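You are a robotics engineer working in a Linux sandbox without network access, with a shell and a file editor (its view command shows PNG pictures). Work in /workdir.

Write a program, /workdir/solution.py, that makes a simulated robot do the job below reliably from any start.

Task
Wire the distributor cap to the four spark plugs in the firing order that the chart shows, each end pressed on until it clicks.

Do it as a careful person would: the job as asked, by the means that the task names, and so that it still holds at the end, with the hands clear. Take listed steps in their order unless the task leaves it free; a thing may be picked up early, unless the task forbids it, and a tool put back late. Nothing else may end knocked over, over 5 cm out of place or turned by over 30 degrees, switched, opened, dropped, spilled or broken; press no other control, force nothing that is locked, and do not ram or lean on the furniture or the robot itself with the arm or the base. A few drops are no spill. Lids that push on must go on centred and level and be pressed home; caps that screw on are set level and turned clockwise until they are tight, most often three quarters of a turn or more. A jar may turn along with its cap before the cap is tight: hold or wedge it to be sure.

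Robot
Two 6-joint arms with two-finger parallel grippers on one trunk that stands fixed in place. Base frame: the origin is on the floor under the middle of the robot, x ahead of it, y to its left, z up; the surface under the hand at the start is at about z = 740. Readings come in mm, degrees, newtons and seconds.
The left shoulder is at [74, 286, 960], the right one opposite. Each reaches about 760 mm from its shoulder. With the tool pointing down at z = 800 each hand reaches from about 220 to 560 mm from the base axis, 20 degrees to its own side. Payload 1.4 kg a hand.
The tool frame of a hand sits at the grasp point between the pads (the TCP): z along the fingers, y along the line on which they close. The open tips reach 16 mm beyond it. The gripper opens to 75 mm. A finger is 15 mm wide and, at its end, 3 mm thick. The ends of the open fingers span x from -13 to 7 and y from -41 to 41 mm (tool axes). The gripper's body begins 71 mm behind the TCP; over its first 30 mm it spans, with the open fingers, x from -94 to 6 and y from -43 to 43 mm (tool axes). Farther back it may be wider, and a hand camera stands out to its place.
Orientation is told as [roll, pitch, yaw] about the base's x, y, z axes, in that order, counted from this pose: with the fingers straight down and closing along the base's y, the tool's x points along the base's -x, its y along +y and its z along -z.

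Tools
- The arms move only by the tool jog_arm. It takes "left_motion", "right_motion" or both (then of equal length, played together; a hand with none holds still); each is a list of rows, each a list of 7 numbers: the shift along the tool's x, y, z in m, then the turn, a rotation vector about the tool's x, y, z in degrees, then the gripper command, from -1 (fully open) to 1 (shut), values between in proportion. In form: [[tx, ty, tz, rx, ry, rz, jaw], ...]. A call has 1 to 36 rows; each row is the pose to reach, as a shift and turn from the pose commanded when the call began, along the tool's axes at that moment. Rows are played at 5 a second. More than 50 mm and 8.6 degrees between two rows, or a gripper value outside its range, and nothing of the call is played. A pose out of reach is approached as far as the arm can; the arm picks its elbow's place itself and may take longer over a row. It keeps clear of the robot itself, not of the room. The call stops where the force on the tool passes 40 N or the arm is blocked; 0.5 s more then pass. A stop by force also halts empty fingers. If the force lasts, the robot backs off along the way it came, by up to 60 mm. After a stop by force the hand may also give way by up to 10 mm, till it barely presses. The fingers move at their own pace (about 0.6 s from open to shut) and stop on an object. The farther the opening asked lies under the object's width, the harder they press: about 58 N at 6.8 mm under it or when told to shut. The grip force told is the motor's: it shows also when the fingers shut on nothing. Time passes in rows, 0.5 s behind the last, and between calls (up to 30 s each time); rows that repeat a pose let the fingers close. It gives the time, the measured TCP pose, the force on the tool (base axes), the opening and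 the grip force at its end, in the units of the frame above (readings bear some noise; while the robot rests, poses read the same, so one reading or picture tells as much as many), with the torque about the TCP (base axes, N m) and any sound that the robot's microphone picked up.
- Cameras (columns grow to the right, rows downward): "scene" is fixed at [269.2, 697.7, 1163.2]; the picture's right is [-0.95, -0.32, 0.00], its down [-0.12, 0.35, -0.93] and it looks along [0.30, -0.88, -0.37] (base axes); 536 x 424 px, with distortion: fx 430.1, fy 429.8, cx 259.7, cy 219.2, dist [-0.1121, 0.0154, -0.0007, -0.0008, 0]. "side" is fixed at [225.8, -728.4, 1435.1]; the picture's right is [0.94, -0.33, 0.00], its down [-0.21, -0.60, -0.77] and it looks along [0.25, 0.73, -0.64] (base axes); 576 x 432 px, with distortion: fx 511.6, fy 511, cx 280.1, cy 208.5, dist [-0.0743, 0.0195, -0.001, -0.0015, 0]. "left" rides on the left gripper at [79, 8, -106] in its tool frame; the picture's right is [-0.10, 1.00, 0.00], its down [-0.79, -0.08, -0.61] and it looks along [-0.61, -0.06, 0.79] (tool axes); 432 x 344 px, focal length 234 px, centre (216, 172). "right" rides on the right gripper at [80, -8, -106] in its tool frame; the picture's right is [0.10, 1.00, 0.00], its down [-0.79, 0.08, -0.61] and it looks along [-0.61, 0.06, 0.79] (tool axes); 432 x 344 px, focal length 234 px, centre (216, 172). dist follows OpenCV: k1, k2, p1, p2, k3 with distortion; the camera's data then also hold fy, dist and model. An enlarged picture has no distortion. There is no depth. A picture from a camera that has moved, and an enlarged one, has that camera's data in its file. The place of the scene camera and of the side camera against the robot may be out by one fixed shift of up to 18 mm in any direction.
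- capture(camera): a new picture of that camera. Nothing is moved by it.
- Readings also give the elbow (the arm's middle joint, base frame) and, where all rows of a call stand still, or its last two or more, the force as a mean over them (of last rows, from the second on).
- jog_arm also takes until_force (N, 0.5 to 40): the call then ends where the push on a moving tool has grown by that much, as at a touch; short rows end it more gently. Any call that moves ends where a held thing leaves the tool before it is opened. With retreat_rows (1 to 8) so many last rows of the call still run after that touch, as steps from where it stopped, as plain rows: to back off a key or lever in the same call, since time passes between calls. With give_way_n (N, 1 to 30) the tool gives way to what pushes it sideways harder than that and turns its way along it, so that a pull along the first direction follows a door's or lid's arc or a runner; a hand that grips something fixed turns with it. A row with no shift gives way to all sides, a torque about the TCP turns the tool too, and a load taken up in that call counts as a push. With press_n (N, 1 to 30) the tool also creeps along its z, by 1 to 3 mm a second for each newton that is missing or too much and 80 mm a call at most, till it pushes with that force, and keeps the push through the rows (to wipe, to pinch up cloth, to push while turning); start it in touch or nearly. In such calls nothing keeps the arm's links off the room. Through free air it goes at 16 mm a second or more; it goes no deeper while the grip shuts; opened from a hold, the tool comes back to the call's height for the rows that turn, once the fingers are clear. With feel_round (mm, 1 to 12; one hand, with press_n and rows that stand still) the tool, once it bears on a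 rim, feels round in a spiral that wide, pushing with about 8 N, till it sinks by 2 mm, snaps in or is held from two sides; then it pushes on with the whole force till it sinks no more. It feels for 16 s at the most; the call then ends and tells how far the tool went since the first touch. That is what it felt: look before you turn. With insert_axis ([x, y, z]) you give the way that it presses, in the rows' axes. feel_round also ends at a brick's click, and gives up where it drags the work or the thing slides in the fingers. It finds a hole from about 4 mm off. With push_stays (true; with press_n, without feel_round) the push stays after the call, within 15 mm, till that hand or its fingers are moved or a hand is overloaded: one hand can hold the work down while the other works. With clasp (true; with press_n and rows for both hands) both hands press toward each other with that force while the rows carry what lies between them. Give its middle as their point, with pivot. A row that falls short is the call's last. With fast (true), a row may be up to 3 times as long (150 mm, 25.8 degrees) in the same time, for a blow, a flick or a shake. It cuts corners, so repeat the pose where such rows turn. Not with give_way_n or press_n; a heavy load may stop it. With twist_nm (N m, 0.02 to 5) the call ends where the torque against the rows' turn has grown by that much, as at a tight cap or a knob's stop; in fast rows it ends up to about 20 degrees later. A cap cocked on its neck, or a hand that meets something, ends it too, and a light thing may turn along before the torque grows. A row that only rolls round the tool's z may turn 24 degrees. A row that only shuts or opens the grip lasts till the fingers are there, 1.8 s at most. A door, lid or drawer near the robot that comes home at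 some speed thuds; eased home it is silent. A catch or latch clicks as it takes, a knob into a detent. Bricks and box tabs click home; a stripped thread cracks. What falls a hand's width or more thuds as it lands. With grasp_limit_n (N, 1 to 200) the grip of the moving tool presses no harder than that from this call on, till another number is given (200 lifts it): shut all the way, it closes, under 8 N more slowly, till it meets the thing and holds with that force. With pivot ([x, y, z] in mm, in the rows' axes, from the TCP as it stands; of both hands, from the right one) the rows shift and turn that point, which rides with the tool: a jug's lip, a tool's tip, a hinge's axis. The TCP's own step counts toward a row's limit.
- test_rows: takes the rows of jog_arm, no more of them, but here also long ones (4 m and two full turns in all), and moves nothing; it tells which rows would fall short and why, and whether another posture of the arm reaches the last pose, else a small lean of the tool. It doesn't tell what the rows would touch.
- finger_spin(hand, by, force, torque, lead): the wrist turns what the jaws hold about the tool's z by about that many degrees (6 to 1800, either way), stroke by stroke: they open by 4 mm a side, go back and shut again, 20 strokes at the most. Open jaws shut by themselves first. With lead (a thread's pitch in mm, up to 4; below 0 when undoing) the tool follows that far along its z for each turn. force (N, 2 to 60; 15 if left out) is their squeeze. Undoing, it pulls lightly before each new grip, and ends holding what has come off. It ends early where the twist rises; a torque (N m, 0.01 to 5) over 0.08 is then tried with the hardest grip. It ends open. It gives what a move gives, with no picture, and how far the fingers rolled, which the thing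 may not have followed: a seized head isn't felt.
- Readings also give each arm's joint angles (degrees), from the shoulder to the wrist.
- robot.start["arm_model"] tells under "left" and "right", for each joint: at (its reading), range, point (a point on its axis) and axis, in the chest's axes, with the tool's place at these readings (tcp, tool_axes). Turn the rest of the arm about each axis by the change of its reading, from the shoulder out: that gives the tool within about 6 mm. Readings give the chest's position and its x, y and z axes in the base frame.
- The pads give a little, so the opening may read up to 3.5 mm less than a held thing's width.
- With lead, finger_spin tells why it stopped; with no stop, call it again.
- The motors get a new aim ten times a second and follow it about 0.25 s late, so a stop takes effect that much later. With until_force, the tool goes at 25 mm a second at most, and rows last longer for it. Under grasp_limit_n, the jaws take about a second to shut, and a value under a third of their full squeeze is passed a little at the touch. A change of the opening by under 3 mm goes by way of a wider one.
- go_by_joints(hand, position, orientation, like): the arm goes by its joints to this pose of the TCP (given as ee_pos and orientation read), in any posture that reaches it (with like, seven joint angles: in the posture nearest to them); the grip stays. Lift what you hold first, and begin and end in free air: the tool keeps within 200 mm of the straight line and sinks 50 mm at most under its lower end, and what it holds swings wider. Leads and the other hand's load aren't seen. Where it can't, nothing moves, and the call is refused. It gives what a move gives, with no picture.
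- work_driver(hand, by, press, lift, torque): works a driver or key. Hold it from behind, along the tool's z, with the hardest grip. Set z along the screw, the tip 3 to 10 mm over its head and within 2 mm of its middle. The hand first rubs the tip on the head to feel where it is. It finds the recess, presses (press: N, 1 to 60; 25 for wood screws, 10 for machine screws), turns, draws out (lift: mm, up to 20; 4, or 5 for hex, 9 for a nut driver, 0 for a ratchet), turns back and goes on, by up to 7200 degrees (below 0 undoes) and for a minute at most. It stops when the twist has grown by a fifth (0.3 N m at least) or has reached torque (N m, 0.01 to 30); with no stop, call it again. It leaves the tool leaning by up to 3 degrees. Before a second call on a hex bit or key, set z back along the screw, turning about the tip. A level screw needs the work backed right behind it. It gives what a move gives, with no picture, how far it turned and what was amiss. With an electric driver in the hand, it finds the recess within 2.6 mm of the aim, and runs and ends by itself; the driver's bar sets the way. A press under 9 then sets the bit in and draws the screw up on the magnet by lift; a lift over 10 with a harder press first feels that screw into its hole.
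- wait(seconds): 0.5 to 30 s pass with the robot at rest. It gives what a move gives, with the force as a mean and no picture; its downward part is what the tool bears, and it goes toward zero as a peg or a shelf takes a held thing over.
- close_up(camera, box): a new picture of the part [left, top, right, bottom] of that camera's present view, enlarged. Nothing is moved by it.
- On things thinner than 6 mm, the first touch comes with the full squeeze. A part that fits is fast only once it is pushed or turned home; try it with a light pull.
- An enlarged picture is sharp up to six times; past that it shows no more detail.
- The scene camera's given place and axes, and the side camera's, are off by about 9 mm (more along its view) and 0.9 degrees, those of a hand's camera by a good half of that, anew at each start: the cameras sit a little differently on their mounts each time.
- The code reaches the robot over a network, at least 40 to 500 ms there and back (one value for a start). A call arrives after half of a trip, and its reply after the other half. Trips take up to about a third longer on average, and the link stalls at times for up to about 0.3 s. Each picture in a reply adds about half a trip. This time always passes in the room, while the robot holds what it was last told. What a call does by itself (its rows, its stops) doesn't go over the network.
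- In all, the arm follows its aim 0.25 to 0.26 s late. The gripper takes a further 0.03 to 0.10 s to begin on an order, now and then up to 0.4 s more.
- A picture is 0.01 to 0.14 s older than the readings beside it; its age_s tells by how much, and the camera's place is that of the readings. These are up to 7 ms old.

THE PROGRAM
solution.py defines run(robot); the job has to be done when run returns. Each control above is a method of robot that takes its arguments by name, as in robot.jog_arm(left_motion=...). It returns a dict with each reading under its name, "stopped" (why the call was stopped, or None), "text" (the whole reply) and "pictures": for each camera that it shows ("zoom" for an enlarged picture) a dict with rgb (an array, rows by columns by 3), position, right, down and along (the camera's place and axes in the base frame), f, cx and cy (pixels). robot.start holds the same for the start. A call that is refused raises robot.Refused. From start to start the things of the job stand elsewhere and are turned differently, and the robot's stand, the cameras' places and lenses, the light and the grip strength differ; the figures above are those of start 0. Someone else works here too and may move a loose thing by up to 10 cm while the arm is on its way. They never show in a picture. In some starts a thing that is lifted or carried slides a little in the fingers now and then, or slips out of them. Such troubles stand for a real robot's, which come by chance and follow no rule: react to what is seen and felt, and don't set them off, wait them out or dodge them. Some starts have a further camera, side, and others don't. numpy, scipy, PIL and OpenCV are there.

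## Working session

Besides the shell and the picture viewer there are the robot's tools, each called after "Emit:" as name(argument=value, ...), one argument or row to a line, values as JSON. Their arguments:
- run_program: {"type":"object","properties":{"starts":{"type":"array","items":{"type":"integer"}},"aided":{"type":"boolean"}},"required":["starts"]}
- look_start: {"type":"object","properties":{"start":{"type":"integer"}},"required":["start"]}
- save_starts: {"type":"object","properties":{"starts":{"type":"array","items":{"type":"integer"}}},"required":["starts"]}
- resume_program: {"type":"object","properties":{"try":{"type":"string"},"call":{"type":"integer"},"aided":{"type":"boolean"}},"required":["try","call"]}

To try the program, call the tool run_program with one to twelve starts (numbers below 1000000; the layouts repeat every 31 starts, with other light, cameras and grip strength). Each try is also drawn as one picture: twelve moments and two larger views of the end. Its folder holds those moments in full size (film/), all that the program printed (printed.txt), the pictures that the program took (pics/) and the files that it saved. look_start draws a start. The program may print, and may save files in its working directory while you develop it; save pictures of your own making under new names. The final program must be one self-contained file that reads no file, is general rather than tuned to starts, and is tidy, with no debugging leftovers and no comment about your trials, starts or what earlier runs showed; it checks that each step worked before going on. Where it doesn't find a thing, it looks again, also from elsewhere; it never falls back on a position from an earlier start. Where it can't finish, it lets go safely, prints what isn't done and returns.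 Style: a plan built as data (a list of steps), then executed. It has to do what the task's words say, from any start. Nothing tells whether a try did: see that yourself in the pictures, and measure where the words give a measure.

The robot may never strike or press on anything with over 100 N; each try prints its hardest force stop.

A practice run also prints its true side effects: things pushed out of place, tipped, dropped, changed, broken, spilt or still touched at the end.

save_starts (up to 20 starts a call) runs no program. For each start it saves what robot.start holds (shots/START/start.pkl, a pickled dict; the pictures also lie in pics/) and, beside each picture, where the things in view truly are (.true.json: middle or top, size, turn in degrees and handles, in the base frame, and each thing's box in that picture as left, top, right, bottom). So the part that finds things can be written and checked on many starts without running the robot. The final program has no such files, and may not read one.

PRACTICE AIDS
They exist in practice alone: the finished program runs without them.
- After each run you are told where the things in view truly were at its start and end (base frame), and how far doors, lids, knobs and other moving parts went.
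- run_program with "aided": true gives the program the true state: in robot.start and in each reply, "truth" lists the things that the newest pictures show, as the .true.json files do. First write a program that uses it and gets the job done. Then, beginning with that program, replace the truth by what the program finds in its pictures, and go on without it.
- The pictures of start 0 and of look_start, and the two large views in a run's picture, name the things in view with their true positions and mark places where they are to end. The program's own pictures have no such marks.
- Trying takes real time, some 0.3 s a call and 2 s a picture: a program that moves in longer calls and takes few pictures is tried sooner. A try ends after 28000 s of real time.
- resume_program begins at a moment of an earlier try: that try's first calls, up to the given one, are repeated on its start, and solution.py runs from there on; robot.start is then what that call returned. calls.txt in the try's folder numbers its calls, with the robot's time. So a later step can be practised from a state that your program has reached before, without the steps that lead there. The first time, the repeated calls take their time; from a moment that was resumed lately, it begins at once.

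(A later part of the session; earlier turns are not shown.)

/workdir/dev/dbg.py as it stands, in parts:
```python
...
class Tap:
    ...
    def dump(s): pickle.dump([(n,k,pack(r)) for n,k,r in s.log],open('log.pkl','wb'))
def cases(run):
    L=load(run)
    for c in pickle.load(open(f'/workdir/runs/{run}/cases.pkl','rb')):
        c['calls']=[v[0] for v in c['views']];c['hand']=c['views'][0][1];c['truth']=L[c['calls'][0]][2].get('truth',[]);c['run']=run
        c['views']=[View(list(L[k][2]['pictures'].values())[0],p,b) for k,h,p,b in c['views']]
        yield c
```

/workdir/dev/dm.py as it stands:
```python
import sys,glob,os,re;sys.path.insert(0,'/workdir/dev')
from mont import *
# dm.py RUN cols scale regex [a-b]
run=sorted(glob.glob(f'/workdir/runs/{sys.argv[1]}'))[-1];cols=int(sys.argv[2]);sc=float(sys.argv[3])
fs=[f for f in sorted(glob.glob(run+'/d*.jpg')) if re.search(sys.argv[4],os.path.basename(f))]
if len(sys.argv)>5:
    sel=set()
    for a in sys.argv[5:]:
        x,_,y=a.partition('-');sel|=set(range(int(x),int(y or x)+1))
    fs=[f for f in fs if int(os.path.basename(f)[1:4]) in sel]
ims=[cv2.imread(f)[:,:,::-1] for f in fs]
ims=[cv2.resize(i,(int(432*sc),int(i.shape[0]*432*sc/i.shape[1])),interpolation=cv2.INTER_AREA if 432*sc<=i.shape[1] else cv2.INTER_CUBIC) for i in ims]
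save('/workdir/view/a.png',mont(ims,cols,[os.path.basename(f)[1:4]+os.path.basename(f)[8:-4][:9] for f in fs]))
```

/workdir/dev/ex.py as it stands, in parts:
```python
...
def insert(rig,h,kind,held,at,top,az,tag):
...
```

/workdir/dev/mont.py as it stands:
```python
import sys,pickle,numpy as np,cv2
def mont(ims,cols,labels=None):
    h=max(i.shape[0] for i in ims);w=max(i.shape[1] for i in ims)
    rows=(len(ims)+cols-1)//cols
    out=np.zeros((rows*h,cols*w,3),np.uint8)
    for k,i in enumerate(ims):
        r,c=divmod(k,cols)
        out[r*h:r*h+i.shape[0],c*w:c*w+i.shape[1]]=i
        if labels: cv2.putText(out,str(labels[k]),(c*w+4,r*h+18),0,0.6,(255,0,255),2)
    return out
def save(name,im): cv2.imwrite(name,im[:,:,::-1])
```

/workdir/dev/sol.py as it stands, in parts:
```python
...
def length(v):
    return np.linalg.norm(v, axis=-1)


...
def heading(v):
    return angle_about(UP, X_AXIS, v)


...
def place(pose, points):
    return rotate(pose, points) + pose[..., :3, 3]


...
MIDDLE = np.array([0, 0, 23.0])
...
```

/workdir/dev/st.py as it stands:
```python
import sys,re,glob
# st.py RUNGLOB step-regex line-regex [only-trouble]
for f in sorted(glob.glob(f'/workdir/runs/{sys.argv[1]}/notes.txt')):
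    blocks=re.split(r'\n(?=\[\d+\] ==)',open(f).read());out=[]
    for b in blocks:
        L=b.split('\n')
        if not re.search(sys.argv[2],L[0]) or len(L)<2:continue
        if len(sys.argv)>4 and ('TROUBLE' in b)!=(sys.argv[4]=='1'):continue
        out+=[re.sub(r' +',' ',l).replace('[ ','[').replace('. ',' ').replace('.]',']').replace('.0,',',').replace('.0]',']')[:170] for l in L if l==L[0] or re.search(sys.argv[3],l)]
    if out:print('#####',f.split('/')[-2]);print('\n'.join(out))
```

Emit:
run_program(
  starts=[0,1,2,3,5,7,8,9,12,15,24,25],
  aided=true,
)

```text
start 0: the program ran to its end; ended at 365 s after 263 calls; force stops 0; side effects: none; picture: runs/022_start0/film.png
truly, at the start (base frame, mm): ignition lead middle [409.0, 230.0, 745.0]; black lead end middle [307.0, 215.0, 748.0], turned -68.0 degrees; orange lead end middle [325.0, 170.0, 749.0], turned -68.0 degrees; ignition lead middle [391.0, 90.0, 745.0]; black lead end middle [289.0, 99.0, 748.0], turned -83.0 degrees; orange lead end middle [295.0, 51.0, 749.0], turned -83.0 degrees; ignition lead middle [431.0, -266.0, 745.0]; black lead end middle [348.0, -205.0, 748.0], turned -113.0 degrees; orange lead end middle [330.0, -249.0, 749.0], turned -113.0 degrees; ignition lead middle [594.0, -353.0, 745.0]; black lead end middle [491.0, -350.0, 748.0], turned -78.0 degrees; orange lead end middle [502.0, -397.0, 749.0], turned -78.0 degrees
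truly, at the end (base frame, mm): ignition lead middle [458.0, -36.0, 942.0]; black lead end middle [528.0, -88.0, 883.0], turned -167.0 degrees; orange lead end middle [418.0, 12.0, 824.0], turned -119.0 degrees; ignition lead middle [486.0, -100.0, 940.0]; black lead end middle [574.0, -42.0, 883.0], turned -162.0 degrees; orange lead end middle [417.0, -143.0, 824.0], turned -128.0 degrees; ignition lead middle [465.0, -81.0, 944.0]; black lead end middle [529.0, -42.0, 883.0], turned -105.0 degrees; orange lead end middle [417.0, -91.0, 824.0], turned -71.0 degrees; ignition lead middle [487.0, -62.0, 942.0]; black lead end middle [574.0, -88.0, 883.0], turned 63.0 degrees; orange lead end middle [418.0, -40.0, 824.0], turned 36.0 degrees
All four leads are on.

start 1: the program ran to its end; ended at 1214 s after 971 calls; force stops 0; side effects: none; picture: runs/022_start1/film.png
truly, at the start (base frame, mm): ignition lead middle [536.0, 225.0, 745.0]; black lead end middle [433.0, 232.0, 748.0], turned -80.0 degrees; orange lead end middle [442.0, 185.0, 749.0], turned -80.0 degrees; ignition lead middle [353.0, 98.0, 745.0]; black lead end middle [251.0, 87.0, 748.0], turned -73.0 degrees; orange lead end middle [266.0, 41.0, 749.0], turned -73.0 degrees; ignition lead middle [369.0, -231.0, 745.0]; black lead end middle [270.0, -201.0, 748.0], turned -93.0 degrees; orange lead end middle [268.0, -249.0, 749.0], turned -93.0 degrees; ignition lead middle [428.0, -385.0, 745.0]; black lead end middle [357.0, -310.0, 748.0], turned -123.0 degrees; orange lead end middle [331.0, -351.0, 749.0], turned -123.0 degrees
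truly, at the end (base frame, mm): ignition lead middle [412.0, -36.0, 941.0]; black lead end middle [478.0, -87.0, 883.0], turned -176.0 degrees; orange lead end middle [369.0, 10.0, 825.0], turned -138.0 degrees; ignition lead middle [445.0, -109.0, 939.0]; black lead end middle [524.0, -43.0, 883.0], turned -176.0 degrees; orange lead end middle [368.0, -143.0, 824.0], turned -98.0 degrees; ignition lead middle [421.0, -84.0, 942.0]; black lead end middle [479.0, -42.0, 883.0], turned -114.0 degrees; orange lead end middle [368.0, -91.0, 824.0], turned -41.0 degrees; ignition lead middle [495.0, -299.0, 750.0]; black lead end middle [377.0, -296.0, 751.0], turned -89.0 degrees; orange lead end middle [478.0, -418.0, 749.0], turned -24.0 degrees
press 2 orange: the orange end did not click
press 2 orange: the orange end did not click
press 2 orange: the orange end did not click
press 2 orange: the orange end did not click
press 2 orange: the orange end did not click
press 2 orange: the orange end did not click
enter 2 orange: the orange end did not find its post
enter 2 orange: the orange end did not find its post
press 2 orange: the orange end did not click
press 2 orange: the orange end did not click
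enter 2 orange: the orange end did not find its post
enter 2 orange: the orange end did not find its post
enter 2 orange: the orange end did not find its post
press 2 orange: the orange end did not click
press 2 orange: the orange end did not click
press 2 orange: the orange end did not click
Not wired: cylinder 2

start 2: the program ran to its end; ended at 383 s after 264 calls; force stops 0; side effects: none; picture: runs/022_start2/film.png
truly, at the start (base frame, mm): ignition lead middle [539.0, 211.0, 745.0]; black lead end middle [437.0, 223.0, 748.0], turned -83.0 degrees; orange lead end middle [443.0, 175.0, 749.0], turned -83.0 degrees; ignition lead middle [531.0, 113.0, 745.0]; black lead end middle [430.0, 136.0, 748.0], turned -89.0 degrees; orange lead end middle [432.0, 88.0, 749.0], turned -89.0 degrees; ignition lead middle [407.0, -212.0, 747.0]; black lead end middle [316.0, -157.0, 748.0], turned -95.0 degrees; orange lead end middle [313.0, -204.0, 749.0], turned -95.0 degrees; ignition lead middle [413.0, -305.0, 745.0]; black lead end middle [310.0, -317.0, 748.0], turned -70.0 degrees; orange lead end middle [327.0, -362.0, 749.0], turned -70.0 degrees
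truly, at the end (base frame, mm): ignition lead middle [451.0, -58.0, 930.0]; black lead end middle [528.0, -88.0, 883.0], turned -170.0 degrees; orange lead end middle [418.0, 12.0, 824.0], turned -115.0 degrees; ignition lead middle [482.0, -57.0, 943.0]; black lead end middle [575.0, -88.0, 883.0], turned -153.0 degrees; orange lead end middle [417.0, -39.0, 824.0], turned 157.0 degrees; ignition lead middle [472.0, -102.0, 935.0]; black lead end middle [529.0, -42.0, 883.0], turned -108.0 degrees; orange lead end middle [418.0, -91.0, 824.0], turned -72.0 degrees; ignition lead middle [487.0, -100.0, 940.0]; black lead end middle [574.0, -42.0, 883.0], turned -111.0 degrees; orange lead end middle [417.0, -143.0, 824.0], turned -68.0 degrees
All four leads are on.

start 3: the program ran to its end; ended at 333 s after 241 calls; force stops 0; side effects: none; picture: runs/022_start3/film.png
truly, at the start (base frame, mm): ignition lead middle [323.0, 126.0, 745.0]; black lead end middle [249.0, 198.0, 748.0], turned -120.0 degrees; orange lead end middle [225.0, 156.0, 749.0], turned -121.0 degrees; ignition lead middle [506.0, 170.0, 745.0]; black lead end middle [404.0, 165.0, 748.0], turned -73.0 degrees; orange lead end middle [418.0, 119.0, 749.0], turned -73.0 degrees; ignition lead middle [320.0, -278.0, 745.0]; black lead end middle [227.0, -231.0, 748.0], turned -103.0 degrees; orange lead end middle [217.0, -278.0, 749.0], turned -103.0 degrees; ignition lead middle [328.0, -371.0, 745.0]; black lead end middle [230.0, -339.0, 748.0], turned -94.0 degrees; orange lead end middle [227.0, -387.0, 749.0], turned -95.0 degrees
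truly, at the end (base frame, mm): ignition lead middle [392.0, -115.0, 935.0]; black lead end middle [474.0, -43.0, 883.0], turned -176.0 degrees; orange lead end middle [318.0, -143.0, 824.0], turned -74.0 degrees; ignition lead middle [356.0, -35.0, 942.0]; black lead end middle [429.0, -88.0, 883.0], turned -169.0 degrees; orange lead end middle [319.0, 12.0, 824.0], turned -151.0 degrees; ignition lead middle [370.0, -80.0, 941.0]; black lead end middle [429.0, -42.0, 883.0], turned -91.0 degrees; orange lead end middle [317.0, -91.0, 824.0], turned -19.0 degrees; ignition lead middle [386.0, -63.0, 941.0]; black lead end middle [474.0, -88.0, 883.0], turned -3.0 degrees; orange lead end middle [319.0, -40.0, 824.0], turned 14.0 degrees
All four leads are on.

start 5: the program ran to its end; ended at 331 s after 239 calls; force stops 0; side effects: none; picture: runs/022_start5/film.png
truly, at the start (base frame, mm): ignition lead middle [345.0, 96.0, 745.0]; black lead end middle [250.0, 137.0, 748.0], turned -100.0 degrees; orange lead end middle [242.0, 90.0, 749.0], turned -100.0 degrees; ignition lead middle [479.0, 12.0, 745.0]; black lead end middle [380.0, 40.0, 748.0], turned -92.0 degrees; orange lead end middle [379.0, -8.0, 749.0], turned -92.0 degrees; ignition lead middle [355.0, -304.0, 751.0]; black lead end middle [266.0, -248.0, 749.0], turned -102.0 degrees; orange lead end middle [257.0, -295.0, 749.0], turned -102.0 degrees; ignition lead middle [390.0, -497.0, 745.0]; black lead end middle [325.0, -416.0, 748.0], turned -128.0 degrees; orange lead end middle [296.0, -454.0, 749.0], turned -128.0 degrees
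truly, at the end (base frame, mm): ignition lead middle [405.0, -157.0, 930.0]; black lead end middle [478.0, -188.0, 883.0], turned -171.0 degrees; orange lead end middle [369.0, -88.0, 824.0], turned -117.0 degrees; ignition lead middle [439.0, -212.0, 937.0]; black lead end middle [524.0, -143.0, 883.0], turned -171.0 degrees; orange lead end middle [368.0, -243.0, 824.0], turned -105.0 degrees; ignition lead middle [418.0, -193.0, 938.0]; black lead end middle [479.0, -142.0, 883.0], turned -97.0 degrees; orange lead end middle [367.0, -191.0, 824.0], turned -36.0 degrees; ignition lead middle [435.0, -152.0, 939.0]; black lead end middle [524.0, -188.0, 883.0], turned -12.0 degrees; orange lead end middle [368.0, -139.0, 824.0], turned 13.0 degrees
All four leads are on.

start 7: the program ran to its end; ended at 368 s after 253 calls; force stops 1, the hardest at 40 N; side effects: none; picture: runs/022_start7/film.png
truly, at the start (base frame, mm): ignition lead middle [333.0, 204.0, 745.0]; black lead end middle [237.0, 243.0, 748.0], turned -99.0 degrees; orange lead end middle [230.0, 196.0, 749.0], turned -99.0 degrees; ignition lead middle [433.0, 100.0, 745.0]; black lead end middle [342.0, 137.0, 748.0], turned -104.0 degrees; orange lead end middle [333.0, 119.0, 749.0], turned -117.0 degrees; ignition lead middle [437.0, -304.0, 751.0]; black lead end middle [404.0, -201.0, 755.0], turned -146.0 degrees; orange lead end middle [332.0, -267.0, 749.0], turned -124.0 degrees; ignition lead middle [428.0, -321.0, 747.0]; black lead end middle [326.0, -308.0, 753.0], turned -82.0 degrees; orange lead end middle [334.0, -370.0, 749.0], turned -76.0 degrees
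truly, at the end (base frame, mm): ignition lead middle [358.0, -37.0, 943.0]; black lead end middle [429.0, -88.0, 883.0], turned -172.0 degrees; orange lead end middle [319.0, 12.0, 824.0], turned -158.0 degrees; ignition lead middle [387.0, -62.0, 944.0]; black lead end middle [474.0, -88.0, 883.0], turned -139.0 degrees; orange lead end middle [317.0, -40.0, 825.0], turned 154.0 degrees; ignition lead middle [397.0, -107.0, 937.0]; black lead end middle [474.0, -42.0, 883.0], turned -115.0 degrees; orange lead end middle [318.0, -143.0, 824.0], turned -23.0 degrees; ignition lead middle [371.0, -83.0, 942.0]; black lead end middle [428.0, -42.0, 883.0], turned -93.0 degrees; orange lead end middle [317.0, -91.0, 824.0], turned -18.0 degrees
All four leads are on.

start 8: the program ran to its end; ended at 443 s after 274 calls; force stops 0; side effects: none; picture: runs/022_start8/film.png
truly, at the start (base frame, mm): ignition lead middle [480.0, 133.0, 745.0]; black lead end middle [384.0, 169.0, 748.0], turned -97.0 degrees; orange lead end middle [378.0, 121.0, 749.0], turned -97.0 degrees; ignition lead middle [420.0, -35.0, 751.0]; black lead end middle [322.0, -15.0, 749.0], turned -94.0 degrees; orange lead end middle [319.0, -63.0, 749.0], turned -93.0 degrees; ignition lead middle [562.0, -389.0, 745.0]; black lead end middle [473.0, -337.0, 748.0], turned -107.0 degrees; orange lead end middle [460.0, -382.0, 749.0], turned -107.0 degrees; ignition lead middle [439.0, -331.0, 753.0]; black lead end middle [342.0, -358.0, 749.0], turned -62.0 degrees; orange lead end middle [364.0, -400.0, 749.0], turned -62.0 degrees
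truly, at the end (base frame, mm): ignition lead middle [453.0, -140.0, 938.0]; black lead end middle [529.0, -188.0, 883.0], turned -163.0 degrees; orange lead end middle [418.0, -88.0, 824.0], turned -116.0 degrees; ignition lead middle [485.0, -158.0, 943.0]; black lead end middle [574.0, -188.0, 883.0], turned -156.0 degrees; orange lead end middle [417.0, -139.0, 824.0], turned 155.0 degrees; ignition lead middle [489.0, -203.0, 939.0]; black lead end middle [574.0, -143.0, 883.0], turned -78.0 degrees; orange lead end middle [418.0, -243.0, 824.0], turned -66.0 degrees; ignition lead middle [459.0, -175.0, 943.0]; black lead end middle [529.0, -142.0, 883.0], turned -88.0 degrees; orange lead end middle [418.0, -191.0, 824.0], turned -60.0 degrees
All four leads are on.

start 9: the program ran to its end; ended at 369 s after 250 calls; force stops 0; side effects: none; picture: runs/022_start9/film.png
truly, at the start (base frame, mm): ignition lead middle [358.0, 189.0, 745.0]; black lead end middle [282.0, 249.0, 748.0], turned -125.0 degrees; orange lead end middle [255.0, 209.0, 749.0], turned -125.0 degrees; ignition lead middle [488.0, 109.0, 745.0]; black lead end middle [390.0, 142.0, 748.0], turned -95.0 degrees; orange lead end middle [386.0, 94.0, 749.0], turned -95.0 degrees; ignition lead middle [448.0, -232.0, 745.0]; black lead end middle [345.0, -235.0, 748.0], turned -75.0 degrees; orange lead end middle [359.0, -280.0, 749.0], turned -75.0 degrees; ignition lead middle [396.0, -302.0, 745.0]; black lead end middle [291.0, -319.0, 748.0], turned -58.0 degrees; orange lead end middle [317.0, -357.0, 749.0], turned -58.0 degrees
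truly, at the end (base frame, mm): ignition lead middle [362.0, -33.0, 944.0]; black lead end middle [428.0, -88.0, 883.0], turned -165.0 degrees; orange lead end middle [318.0, 12.0, 824.0], turned -155.0 degrees; ignition lead middle [385.0, -68.0, 943.0]; black lead end middle [475.0, -88.0, 883.0], turned -149.0 degrees; orange lead end middle [317.0, -40.0, 824.0], turned -140.0 degrees; ignition lead middle [376.0, -85.0, 941.0]; black lead end middle [429.0, -42.0, 883.0], turned -89.0 degrees; orange lead end middle [318.0, -91.0, 824.0], turned -18.0 degrees; ignition lead middle [398.0, -118.0, 930.0]; black lead end middle [475.0, -42.0, 883.0], turned -96.0 degrees; orange lead end middle [317.0, -143.0, 824.0], turned -21.0 degrees
All four leads are on.

start 12: the program ran to its end; ended at 1283 s after 796 calls; force stops 1, the hardest at 40 N; side effects: none; picture: runs/022_start12/film.png
truly, at the start (base frame, mm): ignition lead middle [430.0, 209.0, 745.0]; black lead end middle [328.0, 222.0, 748.0], turned -84.0 degrees; orange lead end middle [333.0, 175.0, 749.0], turned -84.0 degrees; ignition lead middle [416.0, 107.0, 745.0]; black lead end middle [316.0, 95.0, 748.0], turned -70.0 degrees; orange lead end middle [323.0, 69.0, 749.0], turned -80.0 degrees; ignition lead middle [395.0, -168.0, 775.0]; black lead end middle [307.0, -130.0, 749.0], turned -67.0 degrees; orange lead end middle [325.0, -174.0, 749.0], turned -68.0 degrees; ignition lead middle [576.0, -367.0, 745.0]; black lead end middle [476.0, -341.0, 748.0], turned -91.0 degrees; orange lead end middle [476.0, -388.0, 749.0], turned -91.0 degrees
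truly, at the end (base frame, mm): ignition lead middle [457.0, -39.0, 942.0]; black lead end middle [528.0, -88.0, 883.0], turned -173.0 degrees; orange lead end middle [417.0, 12.0, 824.0], turned -119.0 degrees; ignition lead middle [461.0, -83.0, 946.0]; black lead end middle [528.0, -43.0, 883.0], turned -164.0 degrees; orange lead end middle [417.0, -91.0, 824.0], turned -129.0 degrees; ignition lead middle [483.0, -228.0, 760.0]; black lead end middle [431.0, -290.0, 749.0], turned 82.0 degrees; orange lead end middle [425.0, -271.0, 751.0], turned 105.0 degrees; ignition lead middle [494.0, -106.0, 939.0]; black lead end middle [574.0, -43.0, 883.0], turned -116.0 degrees; orange lead end middle [418.0, -143.0, 824.0], turned -76.0 degrees
share 4: the orange end is not seen well from close by
share 4: the orange end is not seen well from close by
share 4: the hanging orange end did not come between the fingers
share 4: the orange end is not seen well from close by
share 4: the orange end is not seen well from close by
share 4: the hanging end could not be taken, so the lead was laid down
share 4: the orange end is not seen well from close by
share 4: the orange end is not seen well from close by
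share 4: the arm would meet the other arm
share 4: the orange end is not seen well from close by
share 4: the orange end is not seen well from close by
share 4: the hanging end could not be taken, so the lead was laid down
pick_up 2: the left hand does not hold the orange end
share 2: the hanging black end was not seen
share 2: there is no room to take the hanging end
share 2: the hanging black end was not seen
share 2: the orange end is not seen well from close by
line_up 2 orange: the orange end sits badly in the left hand
share 2: the orange end is not seen well from close by
line_up 2 orange: the orange end sits badly in the left hand
share 2: the orange end is not seen well from close by
share 2: the orange end is not seen well from close by
share 2: the orange end is not seen well from close by
line_up 2 orange: the orange end sits badly in the left hand
share 2: the orange end is not seen well from close by
line_up 2 orange: the orange end sits badly in the left hand
share 2: the orange end is not seen well from close by
share 2: the orange end is not seen well from close by
Not wired: cylinder 2

start 15: the program ran to its end; ended at 445 s after 279 calls; force stops 0; side effects: none; picture: runs/022_start15/film.png
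truly, at the start (base frame, mm): ignition lead middle [346.0, 182.0, 753.0]; black lead end middle [275.0, 255.0, 749.0], turned -121.0 degrees; orange lead end middle [250.0, 214.0, 749.0], turned -122.0 degrees; ignition lead middle [451.0, 192.0, 745.0]; black lead end middle [355.0, 154.0, 748.0], turned -55.0 degrees; orange lead end middle [383.0, 115.0, 749.0], turned -55.0 degrees; ignition lead middle [301.0, -205.0, 748.0]; black lead end middle [201.0, -169.0, 748.0], turned -81.0 degrees; orange lead end middle [210.0, -216.0, 749.0], turned -80.0 degrees; ignition lead middle [357.0, -407.0, 745.0]; black lead end middle [279.0, -340.0, 749.0], turned -117.0 degrees; orange lead end middle [257.0, -384.0, 749.0], turned -117.0 degrees
truly, at the end (base frame, mm): ignition lead middle [366.0, -25.0, 944.0]; black lead end middle [428.0, -88.0, 883.0], turned -170.0 degrees; orange lead end middle [319.0, 12.0, 824.0], turned -159.0 degrees; ignition lead middle [388.0, -106.0, 939.0]; black lead end middle [474.0, -42.0, 883.0], turned -177.0 degrees; orange lead end middle [317.0, -143.0, 824.0], turned -83.0 degrees; ignition lead middle [380.0, -104.0, 925.0]; black lead end middle [428.0, -42.0, 883.0], turned -26.0 degrees; orange lead end middle [318.0, -92.0, 824.0], turned 8.0 degrees; ignition lead middle [394.0, -51.0, 939.0]; black lead end middle [475.0, -88.0, 883.0], turned 61.0 degrees; orange lead end middle [319.0, -39.0, 824.0], turned 10.0 degrees
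share 3: the arm would meet the robot's body
All four leads are on.

start 24: the program ran to its end; ended at 432 s after 294 calls; force stops 0; side effects: none; picture: runs/022_start24/film.png
truly, at the start (base frame, mm): ignition lead middle [424.0, 272.0, 745.0]; black lead end middle [328.0, 233.0, 748.0], turned -54.0 degrees; orange lead end middle [357.0, 194.0, 749.0], turned -54.0 degrees; ignition lead middle [413.0, 55.0, 770.0]; black lead end middle [329.0, 101.0, 750.0], turned -108.0 degrees; orange lead end middle [317.0, 49.0, 749.0], turned -109.0 degrees; ignition lead middle [428.0, -313.0, 745.0]; black lead end middle [348.0, -248.0, 748.0], turned -115.0 degrees; orange lead end middle [327.0, -291.0, 749.0], turned -116.0 degrees; ignition lead middle [596.0, -286.0, 745.0]; black lead end middle [495.0, -308.0, 750.0], turned -63.0 degrees; orange lead end middle [518.0, -354.0, 749.0], turned -63.0 degrees
truly, at the end (base frame, mm): ignition lead middle [460.0, -32.0, 942.0]; black lead end middle [528.0, -88.0, 883.0], turned -164.0 degrees; orange lead end middle [418.0, 12.0, 824.0], turned -118.0 degrees; ignition lead middle [481.0, -75.0, 934.0]; black lead end middle [574.0, -43.0, 883.0], turned 175.0 degrees; orange lead end middle [417.0, -143.0, 824.0], turned 132.0 degrees; ignition lead middle [467.0, -84.0, 943.0]; black lead end middle [529.0, -42.0, 883.0], turned -105.0 degrees; orange lead end middle [418.0, -91.0, 824.0], turned -71.0 degrees; ignition lead middle [487.0, -58.0, 941.0]; black lead end middle [574.0, -88.0, 883.0], turned 68.0 degrees; orange lead end middle [418.0, -39.0, 824.0], turned 40.0 degrees
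share 4: the hanging orange end did not come between the fingers
All four leads are on.

start 25: the program ran to its end; ended at 504 s after 329 calls; force stops 0; side effects: none; picture: runs/022_start25/film.png
truly, at the start (base frame, mm): ignition lead middle [506.0, 142.0, 745.0]; black lead end middle [409.0, 176.0, 748.0], turned -96.0 degrees; orange lead end middle [404.0, 128.0, 749.0], turned -96.0 degrees; ignition lead middle [358.0, -32.0, 771.0]; black lead end middle [291.0, 41.0, 749.0], turned -119.0 degrees; orange lead end middle [268.0, -2.0, 749.0], turned -121.0 degrees; ignition lead middle [371.0, -264.0, 745.0]; black lead end middle [264.0, -262.0, 748.0], turned -63.0 degrees; orange lead end middle [286.0, -304.0, 749.0], turned -63.0 degrees; ignition lead middle [474.0, -372.0, 745.0]; black lead end middle [372.0, -385.0, 748.0], turned -69.0 degrees; orange lead end middle [389.0, -430.0, 749.0], turned -70.0 degrees
truly, at the end (base frame, mm): ignition lead middle [408.0, -95.0, 940.0]; black lead end middle [478.0, -137.0, 883.0], turned -177.0 degrees; orange lead end middle [368.0, -39.0, 824.0], turned -126.0 degrees; ignition lead middle [437.0, -89.0, 938.0]; black lead end middle [525.0, -138.0, 883.0], turned -141.0 degrees; orange lead end middle [367.0, -89.0, 824.0], turned 125.0 degrees; ignition lead middle [450.0, -171.0, 928.0]; black lead end middle [524.0, -93.0, 883.0], turned -38.0 degrees; orange lead end middle [368.0, -193.0, 824.0], turned -34.0 degrees; ignition lead middle [422.0, -136.0, 942.0]; black lead end middle [478.0, -92.0, 883.0], turned -81.0 degrees; orange lead end middle [368.0, -141.0, 824.0], turned -35.0 degrees
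share 4: the black end is not seen well from close by
share 2: the hanging orange end did not come between the fingers
share 2: the hanging orange end did not come between the fingers
All four leads are on.
```

```bash
cd /workdir; export OMP_NUM_THREADS=1; python3 dev/st.py '022_start1' "(press|enter|line_up) \(., 'orange'\)" 'held|tip|force|!!|SEATED|TROUBLE' | head -120
```

```text
##### 022_start1
[53] == line_up (1, 'orange') t 65.1
[55] held [-3.3 0 7.2] slant 70 tip [-3.1 -2.8 30.1] true ([361, 14, 874], 1) bearing -44
[59] == enter (1, 'orange') t 71.2
[63] held [-4.4 -0.3 9.5] slant 71 tip [2.2 0.5 6.2] true ([366, 14, 850], 1) bearing -44
[63] tip [2.2 0.5 6.2]
[64] tip [0.5 0.3 -8.4]
[66] == press (1, 'orange') t 80.1
[66] tip [0.3 0.3 -8.6]
[66] tip [0.3 0.3 -8.6]
[66] force [0 -0 -19] 43
[67] !! stopped in row 6 (left hand): the arm was blocked; the commanded pose is now the measured one | heard snap | w 16.4 15.4
[68] SEATED orange [3.6 -0.3 -20.3]
[108] == line_up (3, 'orange') t 139.6
[110] held [-3 -0.1 8 ] slant 61 tip [7.1 -3.5 29.6] true ([373, -89, 874], 1) bearing 50
[115] == enter (3, 'orange') t 146.7
[118] held [-2.9 -0.1 7.9] slant 61 tip [-1 -0.5 6.3] true ([366, -93, 850], 3) bearing 50
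[118] tip [-1 -0.5 6.3]
[119] tip [-1.5 -0.1 -8.8]
[121] == press (3, 'orange') t 154.9
[121] tip [0.9 -1.1 -6.2]
[121] tip [0.9 -1.1 -6.2]
[121] force [0 0 -19] 69
[122] !! None | heard snap | w 15.0 16.4
[123] SEATED orange [2.5 -0.5 -19.4]
[163] == line_up (4, 'orange') t 214.3
[165] held [-1.6 0.2 -2.8] slant 73 tip [1.6 -2.4 30.9] true ([369, -143, 875], 2) bearing 50
[170] == enter (4, 'orange') t 221.7
[173] held [-2 0.2 -2.1] slant 73 tip [1.1 0.3 5.3] true ([367, -143, 849], 1) bearing 50
[173] tip [1.1 0.3 5.3]
[174] tip [-1.8 1.5 -8.9]
[176] == press (4, 'orange') t 230.0
[176] tip [-0.6 -0 -7.1]
[176] tip [-0.6 -0 -7.1]
[176] force [0 0 -19] 68
[177] !! None | heard snap | w 15.7 16.4
[178] SEATED orange [1.1 -0.8 -19.6]
[218] == line_up (2, 'orange') t 290.2
[220] held [-0.6 0.3 -2 ] slant 60 tip [9.8 -3.4 33.9] true ([368, 12, 824], 2) bearing -36
[225] == enter (2, 'orange') t 297.6
[229] held [-0.8 0.4 -2.5] slant 57 tip [0.8 0.4 6.3] true ([367, -39, 850], 12) bearing -36
[229] tip [0.8 0.4 6.3]
[230] tip [1.8 -1 -5.2]
[232] == press (2, 'orange') t 307.7
[232] tip [1.7 -0.9 -5.3]
[232] tip [1.7 -0.9 -5.3]
[232] force [0 -0 -19] 58
[233] !! stopped in row 6 (left hand): the arm was blocked; the commanded pose is now the measured one | heard None | w 16.4 15.7
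[234] force [0 -0 -24] 42
[235] !! stopped in row 8 (left hand): the arm was blocked; the commanded pose is now the measured one | heard None | w 16.4 15.7
[236] force [2.8 -1 -29 ] 28
[237] !! short ('6', "the arm would meet the robot's body", '18.0') {'left_motion': 8}
[237] !! stopped in row 7 (left hand): the arm was blocked; the commanded pose is now the measured one | heard None | w 16.4 15.7
[239] tip [6.2 -0 -14.6]
[239] TROUBLE press (2, 'orange') the orange end did not click
[256] == line_up (2, 'orange') t 342.6
[258] held [-1.7 -0 -0.3] slant 58 tip [7.9 -4.8 34.1] true ([369, 11, 824], 9) bearing -22
[269] == enter (2, 'orange') t 356.2
[272] held [-1.3 -0 -1.4] slant 58 tip [1.6 -0.2 7.7] true ([366, -39, 852], 14) bearing -22
[272] tip [1.6 -0.2 7.7]
[273] tip [2.1 -0.5 -0.8]
[278] held [-1.6 -0.1 -0.3] slant 60 tip [-4.1 4.5 1.5] true ([364, -34, 847], 16) bearing -22
[278] tip [-4.1 4.5 1.5]
[281] held [-0.7 0.2 -2.4] slant 58 tip [-1 -1.1 6.1] true ([366, -40, 850], 14) bearing -22
[281] tip [-1 -1.1 6.1]
[282] tip [2 -1.1 -6.4]
[284] == press (2, 'orange') t 373.1
[284] tip [1.8 -1 -6.7]
[284] tip [1.8 -1 -6.7]
[284] force [0 -0 -19] 44
[286] force [0 -0 -24] 31
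[287] !! stopped in row 8 (left hand): the arm was blocked; the commanded pose is now the measured one | heard None | w 16.4 15.7
[288] force [1.9 -0.7 -29 ] 22
[289] !! short ('5', "the arm would meet the robot's body", '16.0') {'left_motion': 8}
[289] !! stopped in row 6 (left hand): the arm was blocked; the commanded pose is now the measured one | heard None | w 16.4 15.7
[291] tip [5.5 0.9 -15.4]
[291] TROUBLE press (2, 'orange') the orange end did not click
[308] == line_up (2, 'orange') t 407.6
[310] held [-2.1 -0 0.4] slant 57 tip [8.6 -6 31.9] true ([369, 11, 824], 9) bearing -22
[319] == enter (2, 'orange') t 419.5
[323] held [-1.6 0.1 -0.1] slant 59 tip [-0.4 -0.1 6.3] true ([366, -39, 851], 17) bearing -22
[323] tip [-0.4 -0.1 6.3]
[324] tip [-0.1 1.7 -0.5]
[329] held [-1.7 -0 -0.3] slant 58 tip [-1.9 3.1 2.2] true ([365, -36, 847], 16) bearing -22
[329] tip [-1.9 3.1 2.2]
[330] tip [0.4 -1.9 -0.9]
[334] held [0.6 0.5 -5.4] slant 57 tip [-3 -2.1 7.4] true ([366, -41, 851], 16) bearing -22
[334] tip [-3 -2.1 7.4]
[337] held [0.6 0.4 -5.2] slant 57 tip [-4.1 0.5 7.9] true ([367, -39, 852], 17) bearing -22
[337] tip [-4.1 0.5 7.9]
[338] tip [-1 -0.4 -4.7]
[340] == press (2, 'orange') t 442.7
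[340] tip [-1 -0.3 -4.7]
[340] tip [-1 -0.3 -4.7]
[340] force [0 -0 -19] 44
[342] force [0.9 -0.3 -24 ] 32
[343] !! stopped in row 7 (left hand): the arm was blocked; the commanded pose is now the measured one | heard None | w 16.4 15.7
[344] force [2.8 -1 -29 ] 22
[345] !! short ('5', "the arm would meet the robot's body", '7.0') {'left_motion': 8}
[345] !! stopped in row 6 (left hand): the arm was blocked; the commanded pose is now the measured one | heard None | w 16.4 15.7
[347] tip [3.3 0.9 -14.5]
[347] TROUBLE press (2, 'orange') the orange end did not click
[364] == line_up (2, 'orange') t 475.7
[366] held [-1 0.3 -1.9] slant 57 tip [9.6 -7 34.6] true ([369, 11, 824], 8) bearing -22
[376] == enter (2, 'orange') t 488.3
[379] held [-0 0.4 -3.9] slant 57 tip [-0.5 0.2 7.6] true ([367, -39, 852], 16) bearing -22
[379] tip [-0.5 0.2 7.6]
[380] tip [1.5 -0.8 -6.6]
[382] == press (2, 'orange') t 496.2
[382] tip [1.4 -0.7 -6.8]
[382] tip [1.4 -0.7 -6.8]
[382] force [0 -0 -19] 45
[383] !! stopped in row 6 (left hand): the arm was blocked; the commanded pose is now the measured one | heard None | w 16.4 15.7
[384] force [0.9 -0.3 -24 ] 32
[385] !! short ('5', "the arm would meet the robot's body", '22.0') {'left_motion': 7}
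[385] !! stopped in row 6 (left hand): the arm was blocked; the commanded pose is now the measured one | heard None | w 16.4 15.7
[386] force [2.8 -1 -29 ] 21
[387] !! short ('5', "the arm would meet the robot's body", '13.0') {'left_motion': 8}
[387] !! stopped in row 6 (left hand): the arm was blocked; the commanded pose is now the measured one | heard None | w 16.4 15.7
[389] tip [5.5 -1.6 -13.6]
```

```bash
cd /workdir; export OMP_NUM_THREADS=1; python3 dev/st.py '022_start1' "(share|line_up|enter) \(2" '.' | head -42; python3 dev/dm.py 022_start1 4 1.05 'line_up|look_cl' 200-232 256-281
```

```text
##### 022_start1
[200] == share (2,) t 261.3
[200] minimise [-210 113 245 47 70 -131 69] cost 316.61 -> 0.36 0.6s
[200] minimise [10 -8 -11 -6 -0 -2] cost 53.2 -> 0.09 0.8s
[203] expect [353.7 90.6 893.7] [0.23, 0.34, 0.91] true [('b', [289, 47, 978], 48)]
[204] locate find_hanging_end 0.9 step [13.8 16.6 8.1 3.5 -1.8 -0 ] at [362.8 89.3 892.4] axis [0.14, 0.48, 0.86]
[205] locate find_hanging_end 0.97 step [-20.7 -3.9 10.4 -1.4 1 -0 ] at [360.2 98.5 895 ] axis [0.26, 0.38, 0.89]
[205] tri [357.9 96.9 891.3] [0.24, 0.35, 0.91] tilt 25 miss 7.5
[205] found [357.9 96.9 891.3] [0.24, 0.35, 0.91]
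[205] minimise [-208 111 246 48 70 -128 69] cost 0.32 -> 0.31 0.4s
[207] locate look_closely 0.95 step [-3.4 -3.5 0.4 -0.6 -0.7 -0 ] at [359.2 92.5 893.2] axis [0.22, 0.34, 0.91]
[209] locate look_closely 0.95 step [-0.7 -1.3 1.1 -2.3 1.1 -0 ] at [360.1 91.6 894.5] axis [0.2, 0.38, 0.9]
[211] locate look_closely 0.93 step [-0.1 0.4 0.4 1.7 -0.9 0 ] at [359.8 91.9 894.9] axis [0.22, 0.35, 0.91]
[211] shut left orange middle in tool [-1.3 -0.1 -0.8]
[212] width 16.4 slant 71
[216] == line_up (2, 'black') t 290.2
[218] sight right Shape True 0.73 [-0.1 0.3 0.4 0.2 0.1 -0.2]
[218] locate line_up 0.63 step [-0.1 0.2 1 -0.4 -0.9 0 ] at [532.4 -81.8 919.6] axis [-0.01, -0.01, 1]
[218] held [-5.3 0.2 8.6] slant 61 tip [0.1 -0 27.2] true ([525, -42, 883], 2) bearing 84
[218] == line_up (2, 'orange') t 290.2
[220] sight left Shape True 0.66 [0.1 0.4 0 0.1 0.4 -0.4]
[220] locate line_up 0.66 step [-1.3 0.3 -0.3 -1.3 -10.4 0 ] at [376.8 -39.8 875.4] axis [-0.15, 0.14, 0.98]
[220] held [-0.6 0.3 -2 ] slant 60 tip [9.8 -3.4 33.9] true ([368, 12, 824], 2) bearing -36
[220] == enter (2, 'black') t 290.2
[224] sight right Shape True 0.67 [-0 -0.2 0.2 0.2 0.1 0.1]
[224] locate line_up 0.51 step [-0.6 -0.1 -0.1 -0.6 0.4 -0 ] at [532.3 -82 896.7] axis [-0.01, 0.01, 1]
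[224] held [-4.9 0 8.1] slant 61 tip [-0.8 0.1 4.6] true ([524, -90, 899], 1) bearing 84
[224] tip [-0.8 0.1 4.6]
[225] tip [0.2 -1 -4.6]
[225] == enter (2, 'orange') t 297.6
[229] sight left Shape True 0.56 [0.3 0.5 0.7 0.2 0 -0.4]
[229] locate line_up 0.67 step [-0.3 0.1 0.5 -0.3 -3.3 -0 ] at [374.4 -34.7 848.3] axis [-0.03, 0.04, 1]
[229] held [-0.8 0.4 -2.5] slant 57 tip [0.8 0.4 6.3] true ([367, -39, 850], 12) bearing -36
[229] tip [0.8 0.4 6.3]
[230] tip [1.8 -1 -5.2]
[254] == line_up (2, 'black') t 342.6
[256] sight right Shape True 0.74 [0.1 0 0.5 0.1 0.1 -0.1]
[256] locate line_up 0.64 step [0.6 0.1 0.1 0.7 -0.4 -0 ] at [533.2 -82.2 920.1] axis [0.01, -0, 1]
[256] held [-5.3 0.2 8.6] slant 61 tip [-0.7 -0.4 27.8] true ([524, -43, 883], 3) bearing 84
[256] == line_up (2, 'orange') t 342.6
[258] sight left Shape True 0.56 [-0.1 0.7 0.7 0.2 0.2 -0.2]
[258] locate line_up 0.57 step [2.3 -0.4 -0.5 1.1 0.9 -0 ] at [379.9 -42.8 876.1] axis [-0.01, -0, 1]
```

View /workdir/view/a.png

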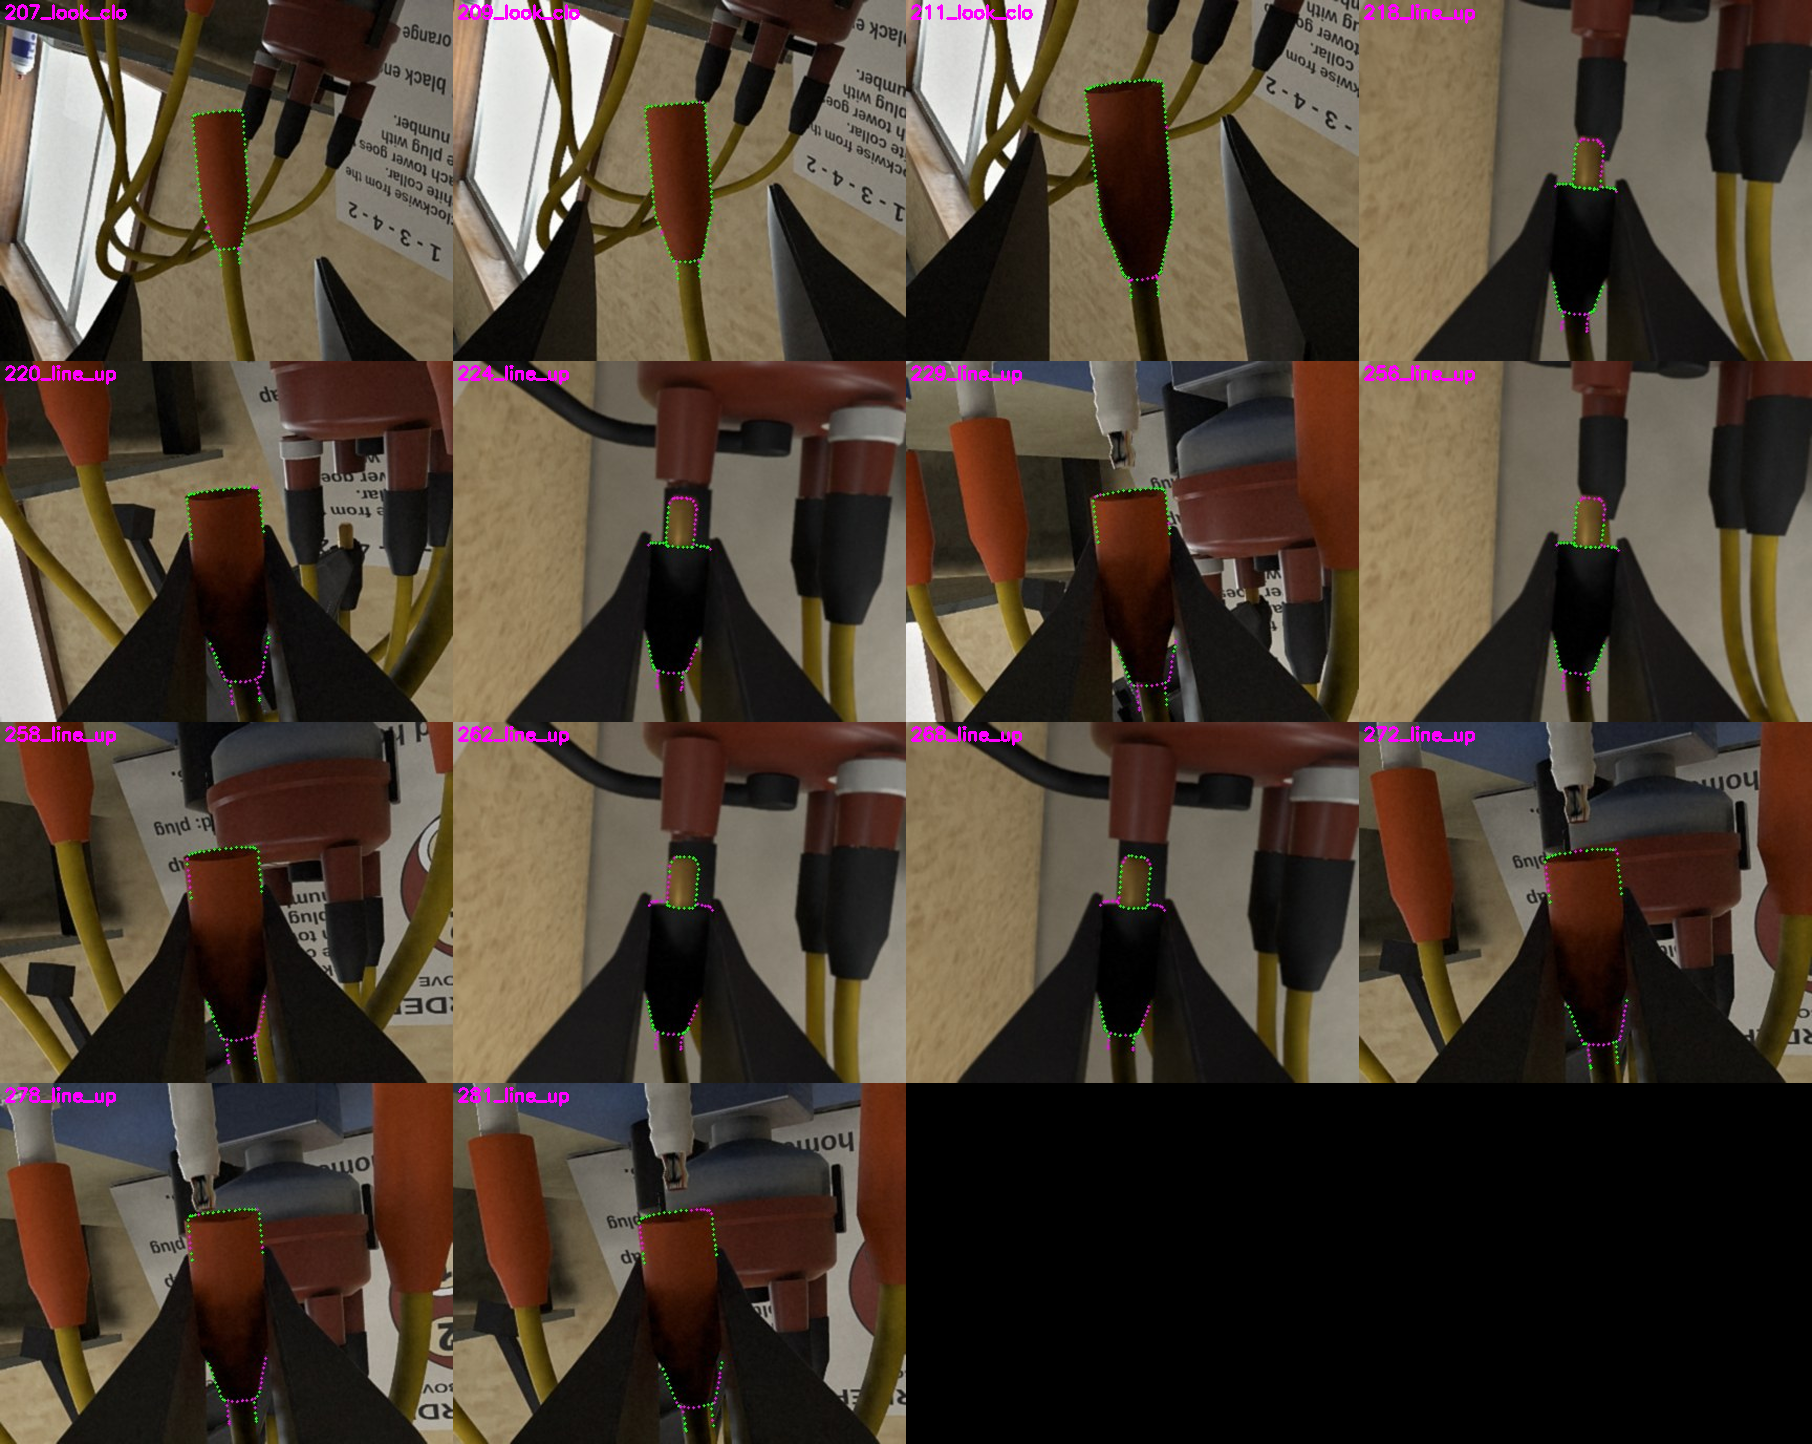

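```bash
cd /workdir; export OMP_NUM_THREADS=1; cat > dev/t27.py <<'EOF'
import sys,glob;sys.path.insert(0,'/workdir/dev')
from dbg import *
out=[]
for run in [r.split('/')[-1] for r in sorted(glob.glob('/workdir/runs/0[12][7012]_*'))]:
    try: cs=list(cases(run))
    except Exception as e: print(run,e);continue
    for c in cs:
        if c['who']!='line_up':continue
        m=place(c['found'],MIDDLE)
        T=[t for t in c['truth'] if t['name'].startswith(c['kind']) and length(np.array(t['centre'])-m)<25]
        if not T:continue
        t=min(T,key=lambda t:length(np.array(t['centre'])-m));c['t']=t;c.pop('truth');v=c['views'][-1];c['views']=[v];v.rgb=v.rgb.astype(np.float16);v.glare=v.glare.astype(np.float16);out.append(c)
print(len(out),out[0]['t'])
pickle.dump(out,open('/tmp/held.pkl','wb'))
for c in out:
    if c['run']=='022_start1' and c['kind']=='orange' and c['calls'][-1]<330:print(c['calls'],c['t'],round(heading(c['tool'][:3,2])))
EOF
python3 dev/t27.py
```

```text
010_start0 [Errno 2] No such file or directory: '/workdir/runs/010_start0/cases.pkl'
011_start0 [Errno 2] No such file or directory: '/workdir/runs/011_start0/cases.pkl'
011_start35 [Errno 2] No such file or directory: '/workdir/runs/011_start35/cases.pkl'
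012_start0 [Errno 2] No such file or directory: '/workdir/runs/012_start0/cases.pkl'
983 {'name': 'black lead end', 'centre': [524.0, -88.0, 915.0], 'size': [17.0, 17.0, 47.0], 'yaw': -21.0, 'tilt': 1, 'foot_top_z': [892.0, 939.0]}
[55] {'name': 'orange lead end', 'centre': [361.0, 14.0, 874.0], 'size': [18.0, 18.0, 46.0], 'yaw': -132.0, 'tilt': 1, 'foot_top_z': [851.0, 897.0]} -42
[63] {'name': 'orange lead end', 'centre': [366.0, 14.0, 850.0], 'size': [18.0, 18.0, 46.0], 'yaw': -133.0, 'tilt': 1, 'foot_top_z': [827.0, 874.0]} -42
[110] {'name': 'orange lead end', 'centre': [373.0, -89.0, 874.0], 'size': [18.0, 18.0, 46.0], 'yaw': -39.0, 'tilt': 1, 'foot_top_z': [850.0, 897.0]} 51
[118] {'name': 'orange lead end', 'centre': [366.0, -93.0, 850.0], 'size': [18.0, 18.0, 46.0], 'yaw': -40.0, 'tilt': 3, 'foot_top_z': [827.0, 874.0]} 51
[165] {'name': 'orange lead end', 'centre': [369.0, -143.0, 875.0], 'size': [18.0, 18.0, 46.0], 'yaw': -96.0, 'tilt': 2, 'foot_top_z': [851.0, 898.0]} 51
[173] {'name': 'orange lead end', 'centre': [367.0, -143.0, 849.0], 'size': [18.0, 18.0, 46.0], 'yaw': -97.0, 'tilt': 1, 'foot_top_z': [826.0, 872.0]} 51
[220] {'name': 'orange lead end', 'centre': [368.0, -44.0, 878.0], 'size': [18.0, 18.0, 46.0], 'yaw': 21.0, 'tilt': 1, 'foot_top_z': [855.0, 901.0]} -35
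[229] {'name': 'orange lead end', 'centre': [367.0, -39.0, 850.0], 'size': [18.0, 18.0, 46.0], 'yaw': 22.0, 'tilt': 12, 'foot_top_z': [825.0, 875.0]} -34
[258] {'name': 'orange lead end', 'centre': [370.0, -46.0, 878.0], 'size': [18.0, 18.0, 46.0], 'yaw': 36.0, 'tilt': 14, 'foot_top_z': [853.0, 904.0]} -21
[272] {'name': 'orange lead end', 'centre': [366.0, -39.0, 852.0], 'size': [18.0, 18.0, 46.0], 'yaw': 36.0, 'tilt': 14, 'foot_top_z': [827.0, 877.0]} -21
[278] {'name': 'orange lead end', 'centre': [364.0, -34.0, 847.0], 'size': [18.0, 18.0, 46.0], 'yaw': 36.0, 'tilt': 16, 'foot_top_z': [821.0, 872.0]} -20
[281] {'name': 'orange lead end', 'centre': [366.0, -40.0, 850.0], 'size': [18.0, 18.0, 46.0], 'yaw': 36.0, 'tilt': 14, 'foot_top_z': [825.0, 876.0]} -21
[310] {'name': 'orange lead end', 'centre': [369.0, -47.0, 876.0], 'size': [18.0, 18.0, 46.0], 'yaw': 36.0, 'tilt': 15, 'foot_top_z': [851.0, 902.0]} -21
[323] {'name': 'orange lead end', 'centre': [366.0, -39.0, 851.0], 'size': [18.0, 18.0, 46.0], 'yaw': 37.0, 'tilt': 17, 'foot_top_z': [826.0, 877.0]} -21
[329] {'name': 'orange lead end', 'centre': [365.0, -36.0, 847.0], 'size': [18.0, 18.0, 46.0], 'yaw': 37.0, 'tilt': 16, 'foot_top_z': [822.0, 873.0]} -20
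```

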